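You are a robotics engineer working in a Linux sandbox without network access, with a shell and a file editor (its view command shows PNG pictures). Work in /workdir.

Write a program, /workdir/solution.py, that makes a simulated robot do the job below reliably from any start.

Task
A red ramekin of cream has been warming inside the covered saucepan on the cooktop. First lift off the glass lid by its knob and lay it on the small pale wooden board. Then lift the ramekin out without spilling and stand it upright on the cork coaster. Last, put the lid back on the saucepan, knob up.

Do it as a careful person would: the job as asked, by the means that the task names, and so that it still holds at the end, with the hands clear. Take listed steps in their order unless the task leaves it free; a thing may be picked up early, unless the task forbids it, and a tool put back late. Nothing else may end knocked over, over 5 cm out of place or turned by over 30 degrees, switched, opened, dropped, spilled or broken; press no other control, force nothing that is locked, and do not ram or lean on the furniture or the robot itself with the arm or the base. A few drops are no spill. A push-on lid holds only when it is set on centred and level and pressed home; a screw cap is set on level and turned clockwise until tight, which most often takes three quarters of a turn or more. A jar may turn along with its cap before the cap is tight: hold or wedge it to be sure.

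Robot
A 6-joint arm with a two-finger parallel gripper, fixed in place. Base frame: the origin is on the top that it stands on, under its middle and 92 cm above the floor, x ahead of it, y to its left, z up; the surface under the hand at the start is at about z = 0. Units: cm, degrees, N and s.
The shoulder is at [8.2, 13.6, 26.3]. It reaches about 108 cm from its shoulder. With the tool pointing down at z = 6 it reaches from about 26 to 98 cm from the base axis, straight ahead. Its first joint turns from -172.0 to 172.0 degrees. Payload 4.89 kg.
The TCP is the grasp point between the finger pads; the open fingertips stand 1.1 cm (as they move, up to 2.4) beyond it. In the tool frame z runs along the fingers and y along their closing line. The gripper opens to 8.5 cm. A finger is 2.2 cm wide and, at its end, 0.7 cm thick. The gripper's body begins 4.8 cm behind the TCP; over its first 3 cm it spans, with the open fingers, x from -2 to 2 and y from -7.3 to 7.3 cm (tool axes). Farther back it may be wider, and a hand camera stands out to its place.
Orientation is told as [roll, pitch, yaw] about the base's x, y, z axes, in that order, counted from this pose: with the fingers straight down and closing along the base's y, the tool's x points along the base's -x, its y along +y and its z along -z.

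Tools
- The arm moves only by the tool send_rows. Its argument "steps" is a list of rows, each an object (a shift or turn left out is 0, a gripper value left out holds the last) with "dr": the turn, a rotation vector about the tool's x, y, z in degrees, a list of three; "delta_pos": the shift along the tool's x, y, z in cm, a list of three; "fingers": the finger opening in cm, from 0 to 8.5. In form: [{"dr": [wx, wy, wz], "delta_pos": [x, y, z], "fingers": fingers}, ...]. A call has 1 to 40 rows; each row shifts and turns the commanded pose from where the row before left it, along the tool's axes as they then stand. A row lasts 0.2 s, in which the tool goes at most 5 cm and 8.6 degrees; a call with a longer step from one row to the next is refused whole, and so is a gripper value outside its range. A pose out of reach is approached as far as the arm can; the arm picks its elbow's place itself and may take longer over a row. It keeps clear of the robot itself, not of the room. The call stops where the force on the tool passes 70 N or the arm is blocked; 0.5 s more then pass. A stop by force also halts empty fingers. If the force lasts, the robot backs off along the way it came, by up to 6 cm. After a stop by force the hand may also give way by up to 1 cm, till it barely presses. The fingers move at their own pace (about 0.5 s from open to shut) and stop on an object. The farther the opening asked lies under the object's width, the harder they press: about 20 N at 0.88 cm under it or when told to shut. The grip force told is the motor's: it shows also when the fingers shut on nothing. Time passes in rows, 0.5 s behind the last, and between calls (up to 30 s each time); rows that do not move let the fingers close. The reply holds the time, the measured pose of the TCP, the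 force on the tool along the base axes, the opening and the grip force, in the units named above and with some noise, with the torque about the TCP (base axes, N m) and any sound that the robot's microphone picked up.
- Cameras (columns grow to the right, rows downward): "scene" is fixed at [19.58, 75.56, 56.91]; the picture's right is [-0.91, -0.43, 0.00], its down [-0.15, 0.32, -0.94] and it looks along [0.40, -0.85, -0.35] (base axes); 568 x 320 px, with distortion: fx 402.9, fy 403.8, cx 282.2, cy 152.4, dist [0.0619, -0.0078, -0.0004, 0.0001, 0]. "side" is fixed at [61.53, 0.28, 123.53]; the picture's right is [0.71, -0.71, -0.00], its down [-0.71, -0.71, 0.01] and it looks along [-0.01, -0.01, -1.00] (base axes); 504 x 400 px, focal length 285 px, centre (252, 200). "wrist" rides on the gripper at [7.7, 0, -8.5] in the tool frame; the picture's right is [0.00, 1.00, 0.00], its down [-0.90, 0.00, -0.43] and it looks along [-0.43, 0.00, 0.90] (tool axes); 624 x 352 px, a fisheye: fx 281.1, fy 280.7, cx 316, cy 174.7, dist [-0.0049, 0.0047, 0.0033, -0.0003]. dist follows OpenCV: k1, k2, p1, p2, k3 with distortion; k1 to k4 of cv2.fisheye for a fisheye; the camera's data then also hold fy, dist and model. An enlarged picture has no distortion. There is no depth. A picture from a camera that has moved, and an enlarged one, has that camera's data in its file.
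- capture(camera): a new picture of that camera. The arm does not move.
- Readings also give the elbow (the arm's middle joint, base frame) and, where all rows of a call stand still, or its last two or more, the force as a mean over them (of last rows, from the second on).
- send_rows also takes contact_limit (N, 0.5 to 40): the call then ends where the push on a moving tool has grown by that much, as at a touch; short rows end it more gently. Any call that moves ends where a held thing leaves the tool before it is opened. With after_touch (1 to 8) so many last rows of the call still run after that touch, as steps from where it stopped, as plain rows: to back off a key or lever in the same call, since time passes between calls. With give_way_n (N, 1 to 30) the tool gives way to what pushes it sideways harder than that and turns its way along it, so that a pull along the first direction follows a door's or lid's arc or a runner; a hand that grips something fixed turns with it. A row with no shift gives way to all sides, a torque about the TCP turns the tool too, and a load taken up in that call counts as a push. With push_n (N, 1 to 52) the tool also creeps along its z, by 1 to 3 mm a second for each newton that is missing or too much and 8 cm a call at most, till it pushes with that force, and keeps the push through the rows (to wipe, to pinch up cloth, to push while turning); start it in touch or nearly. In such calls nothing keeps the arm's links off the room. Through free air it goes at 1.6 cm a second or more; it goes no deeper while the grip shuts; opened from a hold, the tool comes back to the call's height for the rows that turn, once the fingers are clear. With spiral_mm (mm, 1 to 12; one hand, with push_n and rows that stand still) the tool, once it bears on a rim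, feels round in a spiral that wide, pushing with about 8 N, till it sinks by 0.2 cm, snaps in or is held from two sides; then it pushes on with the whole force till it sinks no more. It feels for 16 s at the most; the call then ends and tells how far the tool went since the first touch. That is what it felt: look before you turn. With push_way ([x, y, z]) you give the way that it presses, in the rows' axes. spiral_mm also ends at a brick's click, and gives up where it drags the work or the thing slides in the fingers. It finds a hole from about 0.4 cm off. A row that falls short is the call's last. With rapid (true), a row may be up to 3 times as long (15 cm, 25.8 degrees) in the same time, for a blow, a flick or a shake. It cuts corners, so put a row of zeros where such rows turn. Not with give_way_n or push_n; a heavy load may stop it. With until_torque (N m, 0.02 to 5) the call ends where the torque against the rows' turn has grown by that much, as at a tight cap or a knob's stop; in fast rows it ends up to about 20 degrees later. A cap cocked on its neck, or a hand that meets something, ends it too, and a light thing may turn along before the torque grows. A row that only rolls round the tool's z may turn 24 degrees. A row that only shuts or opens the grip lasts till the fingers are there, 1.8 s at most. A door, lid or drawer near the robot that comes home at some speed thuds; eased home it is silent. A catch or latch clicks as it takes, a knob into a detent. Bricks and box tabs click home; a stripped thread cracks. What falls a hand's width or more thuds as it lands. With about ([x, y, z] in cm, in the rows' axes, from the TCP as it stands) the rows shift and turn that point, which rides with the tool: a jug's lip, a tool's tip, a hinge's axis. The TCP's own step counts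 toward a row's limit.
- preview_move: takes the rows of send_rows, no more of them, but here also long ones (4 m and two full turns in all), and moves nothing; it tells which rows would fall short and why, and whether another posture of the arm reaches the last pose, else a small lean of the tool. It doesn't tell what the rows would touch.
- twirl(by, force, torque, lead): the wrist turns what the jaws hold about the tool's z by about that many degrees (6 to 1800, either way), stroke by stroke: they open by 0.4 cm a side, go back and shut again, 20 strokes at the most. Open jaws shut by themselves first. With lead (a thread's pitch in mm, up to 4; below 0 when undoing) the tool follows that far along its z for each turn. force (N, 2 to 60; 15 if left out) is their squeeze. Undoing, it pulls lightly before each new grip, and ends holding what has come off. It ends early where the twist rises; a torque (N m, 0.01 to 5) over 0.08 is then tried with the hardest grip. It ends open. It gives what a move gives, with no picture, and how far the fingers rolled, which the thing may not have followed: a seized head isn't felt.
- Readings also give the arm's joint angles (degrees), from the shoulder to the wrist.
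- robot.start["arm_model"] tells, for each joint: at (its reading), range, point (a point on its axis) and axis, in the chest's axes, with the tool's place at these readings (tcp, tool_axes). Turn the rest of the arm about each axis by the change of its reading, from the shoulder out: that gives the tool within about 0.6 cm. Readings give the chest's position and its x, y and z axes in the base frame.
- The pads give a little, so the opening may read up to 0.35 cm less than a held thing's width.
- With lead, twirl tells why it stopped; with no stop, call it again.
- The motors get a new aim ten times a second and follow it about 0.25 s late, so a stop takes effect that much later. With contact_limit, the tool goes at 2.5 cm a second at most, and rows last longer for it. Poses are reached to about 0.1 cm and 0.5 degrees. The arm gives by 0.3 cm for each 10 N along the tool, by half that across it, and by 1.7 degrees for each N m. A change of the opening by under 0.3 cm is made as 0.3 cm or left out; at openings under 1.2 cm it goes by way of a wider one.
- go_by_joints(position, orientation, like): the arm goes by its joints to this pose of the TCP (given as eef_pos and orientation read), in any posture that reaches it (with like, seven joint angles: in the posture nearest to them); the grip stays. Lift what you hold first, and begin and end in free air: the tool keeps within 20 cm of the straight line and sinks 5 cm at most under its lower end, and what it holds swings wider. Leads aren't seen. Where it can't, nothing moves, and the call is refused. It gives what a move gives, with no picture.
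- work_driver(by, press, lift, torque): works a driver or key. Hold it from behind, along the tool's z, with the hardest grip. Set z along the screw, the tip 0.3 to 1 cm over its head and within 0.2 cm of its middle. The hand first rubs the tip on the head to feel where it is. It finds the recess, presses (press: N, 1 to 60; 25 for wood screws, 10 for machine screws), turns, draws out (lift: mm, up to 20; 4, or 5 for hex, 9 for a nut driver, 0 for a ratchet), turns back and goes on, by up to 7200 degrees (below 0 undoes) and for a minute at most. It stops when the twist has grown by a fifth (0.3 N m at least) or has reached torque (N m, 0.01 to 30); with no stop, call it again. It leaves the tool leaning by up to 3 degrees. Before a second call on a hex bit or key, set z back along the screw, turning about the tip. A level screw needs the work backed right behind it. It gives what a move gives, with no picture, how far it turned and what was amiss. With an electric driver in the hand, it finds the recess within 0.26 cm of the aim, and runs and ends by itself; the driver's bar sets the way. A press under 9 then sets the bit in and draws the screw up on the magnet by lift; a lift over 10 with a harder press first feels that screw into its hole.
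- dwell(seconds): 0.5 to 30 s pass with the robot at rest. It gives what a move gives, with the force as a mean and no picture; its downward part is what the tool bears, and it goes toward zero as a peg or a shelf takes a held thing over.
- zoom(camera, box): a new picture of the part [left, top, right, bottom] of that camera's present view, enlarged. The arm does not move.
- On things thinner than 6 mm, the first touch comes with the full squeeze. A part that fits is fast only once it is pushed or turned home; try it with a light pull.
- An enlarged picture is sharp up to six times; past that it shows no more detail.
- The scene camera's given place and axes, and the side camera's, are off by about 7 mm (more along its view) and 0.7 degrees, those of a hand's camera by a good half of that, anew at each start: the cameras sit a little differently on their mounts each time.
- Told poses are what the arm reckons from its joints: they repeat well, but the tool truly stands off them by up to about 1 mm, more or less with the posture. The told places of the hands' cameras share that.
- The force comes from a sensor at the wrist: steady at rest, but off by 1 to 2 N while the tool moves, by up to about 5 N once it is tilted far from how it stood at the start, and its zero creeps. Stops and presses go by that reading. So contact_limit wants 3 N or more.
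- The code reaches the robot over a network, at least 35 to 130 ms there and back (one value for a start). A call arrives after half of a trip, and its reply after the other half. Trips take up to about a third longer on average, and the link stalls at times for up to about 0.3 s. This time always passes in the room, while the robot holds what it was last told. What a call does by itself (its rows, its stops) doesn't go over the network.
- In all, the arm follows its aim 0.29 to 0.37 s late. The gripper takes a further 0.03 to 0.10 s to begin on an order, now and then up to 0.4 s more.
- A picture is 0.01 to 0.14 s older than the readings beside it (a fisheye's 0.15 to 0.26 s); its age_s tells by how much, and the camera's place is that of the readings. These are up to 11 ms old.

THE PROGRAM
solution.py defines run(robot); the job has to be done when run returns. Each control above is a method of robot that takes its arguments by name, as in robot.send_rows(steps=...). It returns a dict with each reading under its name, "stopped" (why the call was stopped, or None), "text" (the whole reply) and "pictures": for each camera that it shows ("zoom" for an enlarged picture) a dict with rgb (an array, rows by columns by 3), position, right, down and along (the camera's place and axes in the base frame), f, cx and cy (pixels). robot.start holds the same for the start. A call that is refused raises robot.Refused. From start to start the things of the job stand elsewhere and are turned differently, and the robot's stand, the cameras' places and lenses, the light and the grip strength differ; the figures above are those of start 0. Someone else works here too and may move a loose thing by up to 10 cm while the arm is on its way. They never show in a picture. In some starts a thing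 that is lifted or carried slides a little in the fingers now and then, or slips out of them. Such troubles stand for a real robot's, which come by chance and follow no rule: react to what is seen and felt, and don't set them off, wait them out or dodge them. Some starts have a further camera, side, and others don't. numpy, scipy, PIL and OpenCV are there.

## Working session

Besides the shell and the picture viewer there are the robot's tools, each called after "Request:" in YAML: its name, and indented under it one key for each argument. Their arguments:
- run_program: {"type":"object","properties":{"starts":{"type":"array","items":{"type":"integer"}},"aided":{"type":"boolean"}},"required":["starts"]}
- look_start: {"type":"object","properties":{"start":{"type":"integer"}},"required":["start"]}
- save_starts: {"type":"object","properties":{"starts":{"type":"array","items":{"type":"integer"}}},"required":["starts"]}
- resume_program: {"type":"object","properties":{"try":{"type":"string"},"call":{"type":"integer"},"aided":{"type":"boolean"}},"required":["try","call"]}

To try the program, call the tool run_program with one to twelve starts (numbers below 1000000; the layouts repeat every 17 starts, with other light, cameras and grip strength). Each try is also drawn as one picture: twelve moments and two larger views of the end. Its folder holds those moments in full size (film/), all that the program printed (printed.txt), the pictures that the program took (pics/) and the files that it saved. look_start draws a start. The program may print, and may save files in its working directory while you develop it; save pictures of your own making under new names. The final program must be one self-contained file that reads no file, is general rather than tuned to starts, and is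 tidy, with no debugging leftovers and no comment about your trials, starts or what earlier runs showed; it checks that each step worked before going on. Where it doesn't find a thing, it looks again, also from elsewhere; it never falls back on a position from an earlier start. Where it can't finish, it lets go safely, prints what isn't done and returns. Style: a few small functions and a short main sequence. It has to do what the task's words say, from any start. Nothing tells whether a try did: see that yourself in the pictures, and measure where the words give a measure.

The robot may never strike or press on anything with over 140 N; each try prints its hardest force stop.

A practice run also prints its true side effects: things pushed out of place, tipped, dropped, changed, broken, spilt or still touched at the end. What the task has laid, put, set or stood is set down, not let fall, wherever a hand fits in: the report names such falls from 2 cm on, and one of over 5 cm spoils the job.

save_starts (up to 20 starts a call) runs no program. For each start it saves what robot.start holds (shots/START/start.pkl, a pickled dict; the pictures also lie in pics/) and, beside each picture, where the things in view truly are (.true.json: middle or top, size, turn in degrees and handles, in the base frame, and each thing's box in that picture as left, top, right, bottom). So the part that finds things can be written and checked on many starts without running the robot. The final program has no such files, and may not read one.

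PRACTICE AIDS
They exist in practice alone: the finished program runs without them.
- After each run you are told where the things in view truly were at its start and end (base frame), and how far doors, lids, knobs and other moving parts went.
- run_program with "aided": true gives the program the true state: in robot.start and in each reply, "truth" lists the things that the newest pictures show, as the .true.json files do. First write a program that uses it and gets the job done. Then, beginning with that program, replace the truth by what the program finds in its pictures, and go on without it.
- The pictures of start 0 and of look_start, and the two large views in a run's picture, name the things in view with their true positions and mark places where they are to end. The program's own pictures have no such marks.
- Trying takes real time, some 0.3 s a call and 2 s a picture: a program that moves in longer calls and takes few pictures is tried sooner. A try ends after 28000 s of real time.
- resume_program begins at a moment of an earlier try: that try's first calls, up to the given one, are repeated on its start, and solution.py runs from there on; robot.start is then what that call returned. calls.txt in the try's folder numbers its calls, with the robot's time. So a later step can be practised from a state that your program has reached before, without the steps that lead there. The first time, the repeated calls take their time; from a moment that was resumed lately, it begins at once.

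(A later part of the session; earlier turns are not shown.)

```bash
cd /workdir && cat main.py
```

```text
"""Lay the saucepan's lid on the board, stand the ramekin on the coaster, and put the lid back.

Things are found by their outlines in the wrist camera's pictures. Lengths are in cm, angles in degrees.
"""
from collections import namedtuple
from dataclasses import dataclass

import cv2
import numpy as np
from scipy.ndimage import map_coordinates
from scipy.optimize import minimize
from scipy.signal import fftconvolve
from scipy.spatial import cKDTree
from scipy.spatial.transform import Rotation

UP = np.array([0.0, 0.0, 1.0])
LEVEL = np.eye(3)
FINGERS_DOWN = np.diag([-1.0, 1.0, -1.0])
SHOULDER = np.array([6.0, 0.0, 26.3])
WRIST_TO_TCP, WRIST_REACH = 24.2, 90.3
KNUCKLES = np.array([[x, y, -4.0] for x in (-2, 2) for y in (-7.4, 7.4)])
CAMERA = np.array([7.7, 0.0, -8.5])
CAMERA_CORNERS = np.array([[10.5, y, -8.0] for y in (-2.5, 2.5)])
CARRY_HEIGHT = 35.0
LOOKOUTS = [(50, -8), (78, 20), (36, -20), (64, 6), (76, 36), (48, 14)]
TRIES = 7

Pose = namedtuple('Pose', 'centre axes score', defaults=(LEVEL, 0.0))
Load = namedtuple('Load', 'thing pose_in_tool taken_at')


class Trouble(Exception):
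    """The job cannot go on."""


class Setback(Trouble):
    """Something did not go as planned, and is worth another try."""


# ---- Geometry

def rot(vector):
    return Rotation.from_rotvec(vector, degrees=True).as_matrix()


def at(point, height):
    return np.array([point[0], point[1], height], float)


def apart(one, other):
    """Distance in plan view."""
    return np.linalg.norm(np.subtract(one, other)[..., :2], axis=-1)


def tilt(pose):
    """The rotation vector that takes a level thing to this pose's slant."""
    return np.degrees(np.cross(UP, pose.axes[:, 2]))


def circle(radius):
    angle = np.linspace(0, 2 * np.pi, 168, endpoint=False)
    normals = np.stack([np.cos(angle), np.sin(angle), 0 * angle], 1)
    return radius * normals, normals


def rectangles(length, width, corner, middles=(0.0,)):
    points, normals = [], []
    for turn, out, side in ((0, length, width), (90, width, length), (180, length, width), (270, width, length)):
        axes = rot(turn * UP)
        for along in np.linspace(corner - side / 2, side / 2 - corner, int(3 * side) + 6):
            points += [axes @ [out / 2, along, 0] + [0, middle, 0] for middle in middles]
            normals += [axes[:, 0]] * len(middles)
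    return np.array(points), np.array(normals)


def grid(pose, cells, step):
    ticks = np.arange(-cells, cells + 1) * step
    return pose.centre + ticks[:, None, None] * pose.axes[:, 0] + ticks[None, :, None] * pose.axes[:, 1]


# ---- The things and the job (colours are log(value + 20))

def plain_wood(colours):
    red, green, blue = np.moveaxis(colours, -1, 0)
    return (green > 4.3) * (red > green - 0.02) * (green > blue + 0.1) * (1 - np.abs(edge_field(colours, 0.7, 0.03)))


def red_glaze(colours):
    return colours[..., 0] > colours[..., 1] + 0.25


def black_knob(colours):
    return colours[..., 1] < 4.9


@dataclass(eq=False)
class Shape:
    name: str
    points: np.ndarray          # a flat outline ...
    normals: np.ndarray
    edges: tuple = ((0, 0),)    # ... along which edges run, so far outward and upward; the first two are searched for
    heights: tuple = (0.0,)     # where the outline may lie above the worktop
    turns: tuple = (0,)
    slants: tuple = ()
    step: float = 0.2           # of the search
    faint: float = 0.03         # the contrast at which an edge counts half
    sure: float = 0.55          # the score from which it counts as found
    spread: tuple = (1, 1, 1, 10, 10, 0)    # how far a fit may shift and turn it
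    look: object = None         # a colour test, made on the outline scaled by `face` and raised by `face_height`
    face: tuple = (1.0,)
    face_height: float = 0.0
    grip_height: float = 0.0    # of the TCP over the outline
    width: float = 0.0          # between the fingers
    hovers: tuple = ()          # heights over the grip at which to look again


INSIDE = tuple(np.linspace(0.3, 0.8, 8))
LID = Shape('lid', *circle(8.62), edges=((0.45, -0.27), (-0.37, 0.1), (-0.52, -0.45), (-6.57, 4.15)),
            heights=tuple(np.arange(1.2, 19, 1.5)), slants=(12, 24),
            look=black_knob, face=(0.05, 0.1), face_height=4.6, grip_height=4.55, width=4.1, hovers=(3.5,))
RAMEKIN = Shape('ramekin', *circle(3.91), edges=((-0.16, -0.08), (0.21, -0.08)), heights=tuple(np.arange(3.5, 13, 1.5)),
                look=red_glaze, grip_height=-2.2, width=8.1, hovers=(11.0, 4.2))
PAN = Shape('saucepan', *circle(9.05), heights=(15.5,), spread=(1, 1, 0, 0, 0, 0))
COASTER = Shape('coaster', *circle(4.6), heights=(0.8,), faint=0.01, sure=0.48, spread=(1, 1, 0, 0, 0, 0),
                look=plain_wood, face=INSIDE)
BOARD = Shape('board', *rectangles(19.8, 11.8, 1.0), heights=(2.3,), turns=tuple(range(0, 180, 5)), step=0.4,
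              spread=(1, 1, 0, 0, 0, 10), look=plain_wood, face=INSIDE)
PADS = Shape('finger pads', *rectangles(3.5, 0.55, 0.15, (-4.73, 4.73)), step=0.08,
             spread=(0.3, 0.3, 0.3, 0.7, 0.7, 0.7))
PADS_IN_TOOL = Pose(np.array([1.1, 0.0, -0.88]), rot([0, 89.3, 0]))
PAN_INSIDE = 8.15

# seat: the height of the thing's outline over the place's; play: how far off its middle it may be put
Step = namedtuple('Step', 'words thing place seat play')
STEPS = [Step('lay the lid on the board', LID, BOARD, 1.9, 2.8),
         Step('stand the ramekin on the coaster', RAMEKIN, COASTER, 4.2, 0.0),
         Step('put the lid back on the saucepan', LID, PAN, 0.5, 0.0)]


# ---- Seeing

class View:
    """A fisheye picture. `pads` is where this camera sees the finger pads, which corrects its told place."""

    def __init__(self, picture, tcp, axes, pads):
        self.lens, self.tcp, self.axes, self.pads = picture, tcp, axes, pads
        self.image = cv2.GaussianBlur(np.log(picture['rgb'].astype(np.float32) + 20), (0, 0), 0.8)
        self.clear = np.pad(np.ones(np.subtract(self.image.shape[:2], 2), np.float32), 1)

    def pixels(self, points):
        lens = self.lens
        local = ((points - self.tcp) @ self.axes - PADS_IN_TOOL.centre) @ PADS_IN_TOOL.axes
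        points = (local @ self.pads.axes.T + self.pads.centre) @ self.axes.T + self.tcp
        local = (points - lens['position']) @ np.array([lens['right'], lens['down'], lens['along']]).T
        across = np.linalg.norm(local[..., :2], axis=-1, keepdims=True) + 1e-9
        angle = np.arctan2(across, local[..., 2:])
        angle = angle * np.polyval([*lens['dist'][::-1], 1], angle ** 2)
        return local[..., :2] / across * angle * [lens['f'], lens['fy']] + [lens['cx'], lens['cy']]

    def sample(self, image, points):
        return cv2.remap(image, self.pixels(points).astype(np.float32), None, cv2.INTER_LINEAR,
                         borderMode=cv2.BORDER_REPLICATE)

    def colours(self, points):
        return self.sample(self.image, points)

    def hide(self, line):
        cv2.polylines(self.clear, [self.pixels(line).round().astype(np.int32)], True, 0, 34)


def outline(shape, pose):
    return pose.centre + shape.points @ pose.axes.T


def edge_field(image, blur, faint):
    """Edges as complex numbers: the angle is twice their normal's, the length levels off at 1."""
    down, across = np.gradient(cv2.GaussianBlur(image, (0, 0), blur), axis=(0, 1))
    edges = ((down + 1j * across) ** 2).sum(-1)
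    return edges / (np.abs(edges) + faint ** 2)


def match(view, shape, guess, reach):
    """The pose in the guess's plane at which edges and colours agree best with the shape."""
    size = int(np.linalg.norm(shape.points, axis=1).max() / shape.step) + 4
    places = grid(guess, int(reach / shape.step) + size, shape.step)
    edges = edge_field(view.colours(places), 0.7, shape.faint) * view.sample(view.clear, places)
    look = shape.look and shape.look(view.colours(places + shape.face_height * guess.axes[:, 2])).astype(np.float32)
    centres = places[size:-size, size:-size]

    def mean_over(image, points, weights):
        kernel = np.zeros((2 * size + 1, 2 * size + 1), image.dtype)
        cells = size - np.round(points / shape.step).astype(int)
        np.add.at(kernel, (cells[..., 0], cells[..., 1]), weights)
        return fftconvolve(image, kernel, 'valid').real / cells[..., 0].size

    def best(turn):
        points, normals = shape.points @ turn.T, shape.normals @ turn.T
        lines = np.array([points + outward * normals for outward, _ in shape.edges[:2]])
        scores = mean_over(edges, lines, (normals[:, 0] - 1j * normals[:, 1]) ** 2)
        if shape.look:
            scores *= mean_over(look, np.multiply.outer(shape.face, points), 1)
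        scores[np.linalg.norm(centres - guess.centre, axis=-1) > reach] = 0
        return Pose(centres.reshape(-1, 3)[scores.argmax()], guess.axes @ turn, scores.max())

    return max((best(rot(turn * UP)) for turn in shape.turns), key=lambda pose: pose.score)


def refine(view, shape, guess):
    """Shift and turn the shape until its edges lie on the picture's. Returns the misfit and the pose.

    An edge that the picture lacks lowers the score: without its knob, the lid looks much like the open saucepan.
    """
    free = np.diag(shape.spread)[np.flatnonzero(shape.spread)]
    lines = np.array([shape.points + outward * shape.normals + upward * UP for outward, upward in shape.edges])
    strokes = np.array([lines, lines + 0.01 * np.cross(UP, shape.normals)]).reshape(2, -1, 3)

    def changed(change):
        shift, turn = np.split(change @ free, 2)
        return Pose(guess.centre + shift, rot(turn) @ guess.axes, guess.score)

    def support(change, edges):
        pose = changed(change)
        starts, ends = view.pixels(pose.centre + strokes @ pose.axes.T)
        along = (ends - starts) @ [-1j, 1]
        crossing = map_coordinates(edges, starts.T[::-1], order=1) * (along / np.abs(along)) ** 2
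        return -crossing.real.reshape(len(lines), -1).mean(1)

    def misfit(change, edges):
        return 0.02 * change @ change - support(change, edges).mean()

    change = np.zeros(len(free))
    for blur, size in ((1.3, 0.3), (0.1, 0.1)):
        simplex = change + size * np.vstack([np.eye(len(free)), np.full(len(free), -0.5)])
        edges = edge_field(view.image, blur, 0.1) * view.clear
        change = minimize(misfit, change, (edges,), 'Nelder-Mead',
                          options={'initial_simplex': simplex, 'xatol': 0.01, 'fatol': 0.001}).x
    weakest = support(change, edge_field(view.image, 0.7, shape.faint)).min()
    return misfit(change, edges), changed(change)._replace(score=min(guess.score, weakest + 0.3))


def fit(view, shape, guess, reach, rises=(0.0,), slants=()):
    """The shape's likeliest pose within reach of the guess, searched in planes that far above it.

    If it matches poorly there, it is also tried at the given slants, as it may lie after a fall.
    """
    def ranked(planes, within):
        return sorted((match(view, shape, plane, within) for plane in planes), key=lambda pose: -pose.score)[:3]

    matches = ranked((Pose(guess.centre + rise * guess.axes[:, 2], guess.axes) for rise in rises), reach)
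    if matches[0].score < 0.75:
        matches += ranked((Pose(matches[0].centre + rise * UP, rot(turn * UP) @ rot([slant, 0, 0]))
                           for slant in slants for turn in range(0, 360, 30) for rise in (-1, 0, 1, 2)), 4)
    likely = [pose for pose in matches if pose.score >= max(other.score for other in matches) - 0.1]
    return min((refine(view, shape, pose) for pose in likely), key=lambda result: result[0])[1]


def appliances(view, around):
    """The points near a place that are dark or cold in colour, and so are not bare worktop."""
    places = grid(Pose(at(around, 3.0)), 45, 0.4)
    red, green, _ = np.moveaxis(view.colours(places), -1, 0)
    covered = ((red < 4.6) | (red < green)) & (view.sample(view.clear, places) > 0.5) & (apart(places, around) < 18)
    return places[cv2.morphologyEx(covered.astype(np.uint8), cv2.MORPH_OPEN, np.ones((3, 3), np.uint8)) > 0]


# ---- Moving

def attitude(yaw, lean):
    """Tool axes with the fingers leaning out towards the yaw and the camera on the opposite side."""
    return rot(yaw * UP) @ rot([0, -lean, 0]) @ FINGERS_DOWN


def bearing(point):
    return np.degrees(np.arctan2(point[1] - SHOULDER[1], point[0] - SHOULDER[0]))


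def overreach(tcp, axes):
    return max(0.0, np.linalg.norm(tcp - WRIST_TO_TCP * axes[:, 2] - SHOULDER) - WRIST_REACH)


def within_reach(tcp, axes):
    return tcp - 1.07 * overreach(tcp, axes) * rot(bearing(tcp) * UP)[:, 0]


def lean_for(tcp):
    """The least lean with which the arm reaches a little above this point."""
    return next((lean for lean in range(15) if not overreach(tcp + 4 * UP, attitude(bearing(tcp), lean))), 15)


def leaned_out(tcp, axes):
    """These axes, leaning out further if the arm could not get to the point otherwise."""
    options = (rot(-lean * rot(bearing(tcp) * UP)[:, 1]) @ axes for lean in range(15))
    return next((option for option in options if not overreach(tcp, option)), axes)


class Hand:
    """The gripper with its camera, what it holds and what it has seen."""

    def __init__(self, robot):
        self.robot, self.pads, self.load = robot, PADS_IN_TOOL, None
        self.seen, self.obstacles = {}, np.empty((0, 3))
        self.read(robot.start)

    def read(self, reply):
        self.reply, self.tcp = reply, np.array(reply['eef_pos'], float)
        self.axes = Rotation.from_euler('xyz', reply['orientation'], degrees=True).as_matrix() @ FINGERS_DOWN
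        slipped = 'left the tool' in str(reply['stopped'])
        if self.load and (slipped or reply['gripper_width'] < self.load.thing.width - 1):
            thing = self.load.thing
            self.seen[thing], self.load = Pose(self.tcp), None
            raise Setback(f'the {thing.name} slipped out of the fingers')

    def in_base(self, pose):
        return Pose(self.tcp + self.axes @ pose.centre, self.axes @ pose.axes, pose.score)

    def in_tool(self, pose):
        return Pose((pose.centre - self.tcp) @ self.axes, self.axes.T @ pose.axes, pose.score)

    def grip(self, opening):
        self.load = None
        self.read(self.robot.send_rows(steps=[{'fingers': opening}]))

    def move(self, tcp, axes=None, pace=3.0, touch=None):
        """Go straight, easing in and out. With `touch` (N), stop at a touch and tell whether there was one."""
        shift = (tcp - self.tcp) @ self.axes
        turn = np.zeros(3) if axes is None else Rotation.from_matrix(self.axes.T @ axes).as_rotvec(degrees=True)
        count = np.clip(np.ceil(1.5 * max(np.linalg.norm(shift) / pace, np.linalg.norm(turn) / 6)), 2, 39)
        time = np.linspace(0, 1, int(count) + 1)
        way = time ** 2 * (3 - 2 * time)
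        rows = [{'delta_pos': (part * shift @ rot(done * turn)).tolist(), 'dr': (part * turn).tolist()}
                for done, part in zip(way, np.diff(way))]
        self.read(self.robot.send_rows(steps=rows + [{}], **({'contact_limit': touch} if touch else {})))
        if self.reply['stopped'] and not touch:
            raise Trouble(f"the arm was {self.reply['stopped']}")
        return bool(self.reply['stopped'])

    def rise(self):
        """Go up to the carrying height, at first slowly and straight."""
        if self.tcp[2] < CARRY_HEIGHT - 4:
            self.move(within_reach(self.tcp + 4 * UP, self.axes), pace=1.0)
            self.move(within_reach(at(self.tcp, CARRY_HEIGHT), self.axes))

    def levelled(self, yaw):
        """The tool axes at this yaw in which the load hangs level."""
        axes = rot(-tilt(self.in_base(self.load.pose_in_tool))) @ self.axes
        return rot((yaw - np.degrees(np.arctan2(-axes[0, 1], axes[1, 1]))) * UP) @ axes

    def go_over(self, point):
        """Go to where the camera looks down on a point, through a held lid or past a held ramekin."""
        self.rise()
        point = at(point, CARRY_HEIGHT)
        yaw = roomy_yaw(self, point)
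        axes = self.levelled(yaw) if self.load else attitude(yaw, 0)
        beyond = 2.0 if self.load and self.load.thing is RAMEKIN else -3.5
        self.move(within_reach(point + beyond * rot(yaw * UP)[:, 0], axes), axes)

    def look(self):
        """Take a picture, and measure in it how the load now sits in the fingers."""
        view = View(self.robot.capture(camera='wrist')['pictures']['wrist'], self.tcp, self.axes, self.pads)
        if self.load:
            thing = self.load.thing
            pose = fit(view, thing, self.in_base(self.load.pose_in_tool), 1.5, np.arange(-3.2, 0.9, 0.4))
            if pose.score > 0.6 * thing.sure:
                self.load = self.load._replace(pose_in_tool=self.in_tool(pose))
            view.hide(outline(thing, self.in_base(self.load.pose_in_tool)))
        return view


# ---- Choosing where and how

def shortfall(points, obstacles, margin):
    """By how much each point lacks this margin to the nearest obstacle."""
    return np.maximum(0, margin - cKDTree(obstacles[:, :2]).query(points[..., :2])[0])


def roomy_yaw(hand, point):
    """The yaw that keeps the knuckles and the camera away from the appliances at a point."""
    def cost(turn):
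        corners = point + np.vstack([KNUCKLES, CAMERA_CORNERS]) @ attitude(bearing(point) + turn, 0).T
        return (shortfall(corners, hand.obstacles, 5.0) ** 2).sum() + (turn / 40) ** 2

    return bearing(point) + min(range(-70, 71, 5), key=cost)


def roomy_spot(hand, step):
    """Where on its place the thing goes: in the middle, unless it needs room from its neighbours."""
    middle = hand.seen[step.place].centre + step.seat * UP
    spots = grid(Pose(middle), 14, 0.2).reshape(-1, 3)
    spots = spots[apart(spots, middle) <= step.play + 0.01]
    obstacles = np.vstack([hand.obstacles, hand.seen[COASTER].centre + circle(6.0)[0]])
    return spots[np.argmin(shortfall(spots, obstacles, 9.8) + 0.1 * apart(spots, middle))]


def lined_up(hand, tcp, axes, slant):
    """The tool axes turned to suit a thing that lies at a slant, as far as there is room for the wrist."""
    for turn in (slant, slant / 2):
        if np.linalg.norm(turn) > 5 and not shortfall(tcp - 18 * rot(turn) @ axes[:, 2], hand.obstacles, 4.0):
            return rot(turn) @ axes
    return axes


def grip_pose(hand, thing, lean):
    """The pose of the TCP for taking a thing. In the saucepan, knuckles and camera have to clear the wall."""
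    pose, pan = hand.seen[thing], hand.seen[PAN].centre
    aim = pose.centre + thing.grip_height * pose.axes[:, 2]
    if aim[2] > pan[2] or apart(aim, pan) > PAN_INSIDE:
        return Pose(aim, leaned_out(aim, lined_up(hand, aim, attitude(roomy_yaw(hand, aim), lean), tilt(pose))))
    aim[2] = max(aim[2], pan[2] + 1.3 - (attitude(0, lean) @ CAMERA)[2])

    def option(turn):
        axes = attitude(bearing(aim) + turn, lean)
        sideways = axes[:, 0] * [1, 1, 0]
        tcp = aim + np.clip((pan - aim + 4 * axes[:, 2]) @ sideways, -0.4, 0.4) * sideways
        tight = max(0, apart(tcp + KNUCKLES @ axes.T, pan).max() - PAN_INSIDE + 0.3)
        return Pose(tcp, axes, tight + 0.5 * overreach(tcp + 2 * UP, axes) + abs(turn) / 600)

    return min(map(option, range(-85, 86, 5)), key=lambda pose: pose.score)


# ---- The work

def sight(hand, view, shape, near, reach):
    """Search a picture for a thing and remember it. A poor view past a load only confirms what was seen before."""
    pose = fit(view, shape, Pose(at(near, 0)), reach, shape.heights, shape.slants)
    unmoved = shape in hand.seen and apart(pose.centre, hand.seen[shape].centre) < 1.2
    if pose.score < shape.sure * (0.6 if unmoved else 1):
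        return None
    if not (unmoved and hand.load):
        hand.seen[shape] = pose
    return pose


def locate(hand, shape):
    """Find a thing from right above it: where it was last seen, or else from one lookout after another."""
    for lookout in [None] + LOOKOUTS:
        guess = hand.seen.get(shape)
        if lookout:
            hand.go_over(lookout)
            guess = sight(hand, hand.look(), shape, lookout, 25)
        for _ in range(3):
            if guess is None:
                break
            hand.go_over(guess.centre)
            view = hand.look()
            found = sight(hand, view, shape, guess.centre, 12)
            if found and apart(found.centre, guess.centre) < 3:
                return view
            guess = found
    raise Setback(f'the {shape.name} was not found')


def measure(hand, shape):
    """Measure from nearby a thing that has been located."""
    pose = fit(hand.look(), shape, hand.seen[shape], 2.5, (-0.6, 0.0, 0.6), shape.slants)
    if pose.score < shape.sure:
        raise Setback(f'the {shape.name} is not where it was')
    hand.seen[shape] = pose
    return pose


def survey(hand):
    """Find out how the camera sits, where the things are and what stands near them."""
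    hand.grip(8.5)
    for lookout in LOOKOUTS:
        hand.go_over(lookout)
        pads = fit(hand.look(), PADS, hand.in_base(PADS_IN_TOOL), 2.5, np.arange(-1.2, 1.3, 0.15))
        if pads.score > PADS.sure:
            break
    else:
        raise Trouble('the camera does not show the fingers')
    hand.pads = hand.in_tool(pads)
    for place in (COASTER, BOARD):
        view = locate(hand, place)
        hand.obstacles = np.vstack([hand.obstacles, appliances(view, hand.seen[place].centre)])
    locate(hand, LID)
    hand.seen[PAN] = hand.seen[RAMEKIN] = hand.seen[LID]


def pick(hand, step):
    """Take the step's thing, leaning as much as the farther of its two places needs."""
    thing = step.thing
    hand.rise()
    hand.grip(8.5)
    view = locate(hand, thing)
    if thing is RAMEKIN:
        sight(hand, view, PAN, hand.seen[PAN].centre, 12)
    ends = hand.seen[thing].centre, at(hand.seen[step.place].centre, step.place.heights[0] + step.seat)
    lean = max(lean_for(end + thing.grip_height * UP) for end in ends)
    for hover in thing.hovers:
        tcp, axes, _ = grip_pose(hand, thing, lean)
        hand.move(within_reach(tcp + hover * UP, axes), axes)
        pose = measure(hand, thing)
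    tcp, axes, _ = grip_pose(hand, thing, lean)
    hand.move(tcp + thing.hovers[-1] * UP, axes, pace=1.0)
    if hand.move(tcp, pace=0.5, touch=5) and hand.tcp[2] > tcp[2] + 0.4:
        raise Setback(f'the fingers touched something on their way round the {thing.name}')
    hand.grip(0)
    if abs(hand.reply['gripper_width'] - thing.width) > 0.6:
        hand.grip(8.5)
        raise Setback(f'the fingers did not close on the {thing.name}')
    hand.load = Load(thing, hand.in_tool(pose), Pose(hand.tcp, hand.axes))


def lift(hand):
    """Lift the load off, and put it back if it has slid towards the fingertips."""
    thing, as_taken, taken_at = hand.load
    hand.move(taken_at.centre + 4 * UP, pace=1.0)
    hand.look()
    if hand.load.pose_in_tool.centre[2] > as_taken.centre[2] + 1.3:
        hand.move(taken_at.centre, pace=0.4, touch=3.5)
        hand.grip(8.5)
        raise Setback(f'the {thing.name} slid in the fingers')


def put_pose(hand, step):
    """The pose of the TCP at which the load rests on its place, as level as the arm's reach allows."""
    spot = roomy_spot(hand, step)
    axes = leaned_out(spot + step.thing.grip_height * UP, hand.levelled(roomy_yaw(hand, spot)))
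    return Pose(spot - axes @ hand.load.pose_in_tool.centre, axes)


def set_down(hand, tcp, axes):
    """Lower the load until it rests, which it should do with the TCP at this pose, and let go."""
    hand.move(tcp + 2.5 * UP, axes, pace=2.0)
    if not hand.move(tcp - 1.5 * UP, pace=0.4, touch=3.5) or hand.tcp[2] > tcp[2] + 1.5:
        raise Setback(f'the {hand.load.thing.name} did not come to rest at the right height')
    hand.seen[hand.load.thing] = hand.in_base(hand.load.pose_in_tool)
    hand.grip(8.5)


def put(hand, step):
    """Bring the load to its place and set it down. If the place seems gone on the way down, look again from above."""
    for _ in range(2):
        locate(hand, step.place)
        tcp, axes, _ = put_pose(hand, step)
        hand.move(within_reach(at(tcp, max(22, tcp[2] + 6)), axes), axes)
        view = hand.look()
        here, around = (match(view, step.place, hand.seen[step.place], reach).score for reach in (1.2, 12))
        if here > max(0.5 * step.place.sure, around - 0.02):
            break
    set_down(hand, *put_pose(hand, step)[:2])


def check(hand, step):
    """See that the thing rests level on its place."""
    hand.move(hand.tcp + 4.5 * UP, pace=1.0)
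    pose = measure(hand, step.thing)
    hand.go_over(pose.centre)
    sight(hand, hand.look(), step.place, pose.centre, 12)
    miss = pose.centre - hand.seen[step.place].centre - step.seat * UP
    if apart(miss, 0) > step.play + 1.3 or abs(miss[2]) > 0.4 or np.linalg.norm(tilt(pose)) > 3:
        raise Setback(f'the {step.thing.name} does not rest well on the {step.place.name}')


def carry_out(hand, step):
    for _ in range(TRIES):
        try:
            if not hand.load:
                pick(hand, step)
                lift(hand)
            put(hand, step)
            check(hand, step)
            return
        except Setback as setback:
            print(f'Setback: {setback}.')
    raise Trouble(f'{TRIES} tries were not enough')


def withdraw(hand):
    """Put back whatever is still held, and take the hand clear."""
    if hand.load:
        tcp, axes, _ = hand.load.taken_at
        hand.go_over(tcp)
        hand.move(within_reach(tcp + 10 * UP, axes), axes)
        if not hand.move(tcp + 2.5 * UP, pace=0.5, touch=5):
            hand.move(tcp - UP, pace=0.4, touch=3.5)
        hand.grip(8.5)
    hand.go_over(LOOKOUTS[0])


def run(robot):
    hand, to_do = Hand(robot), list(STEPS)
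    try:
        survey(hand)
        while to_do:
            carry_out(hand, to_do[0])
            print(f'Done: {to_do.pop(0).words}.')
    except (Trouble, robot.Refused) as trouble:
        print(f"Stopped: {trouble}. Not done: {'; '.join(step.words for step in to_do)}.")
    try:
        withdraw(hand)
    except (Trouble, robot.Refused) as trouble:
        print(f'While withdrawing: {trouble}.')
```

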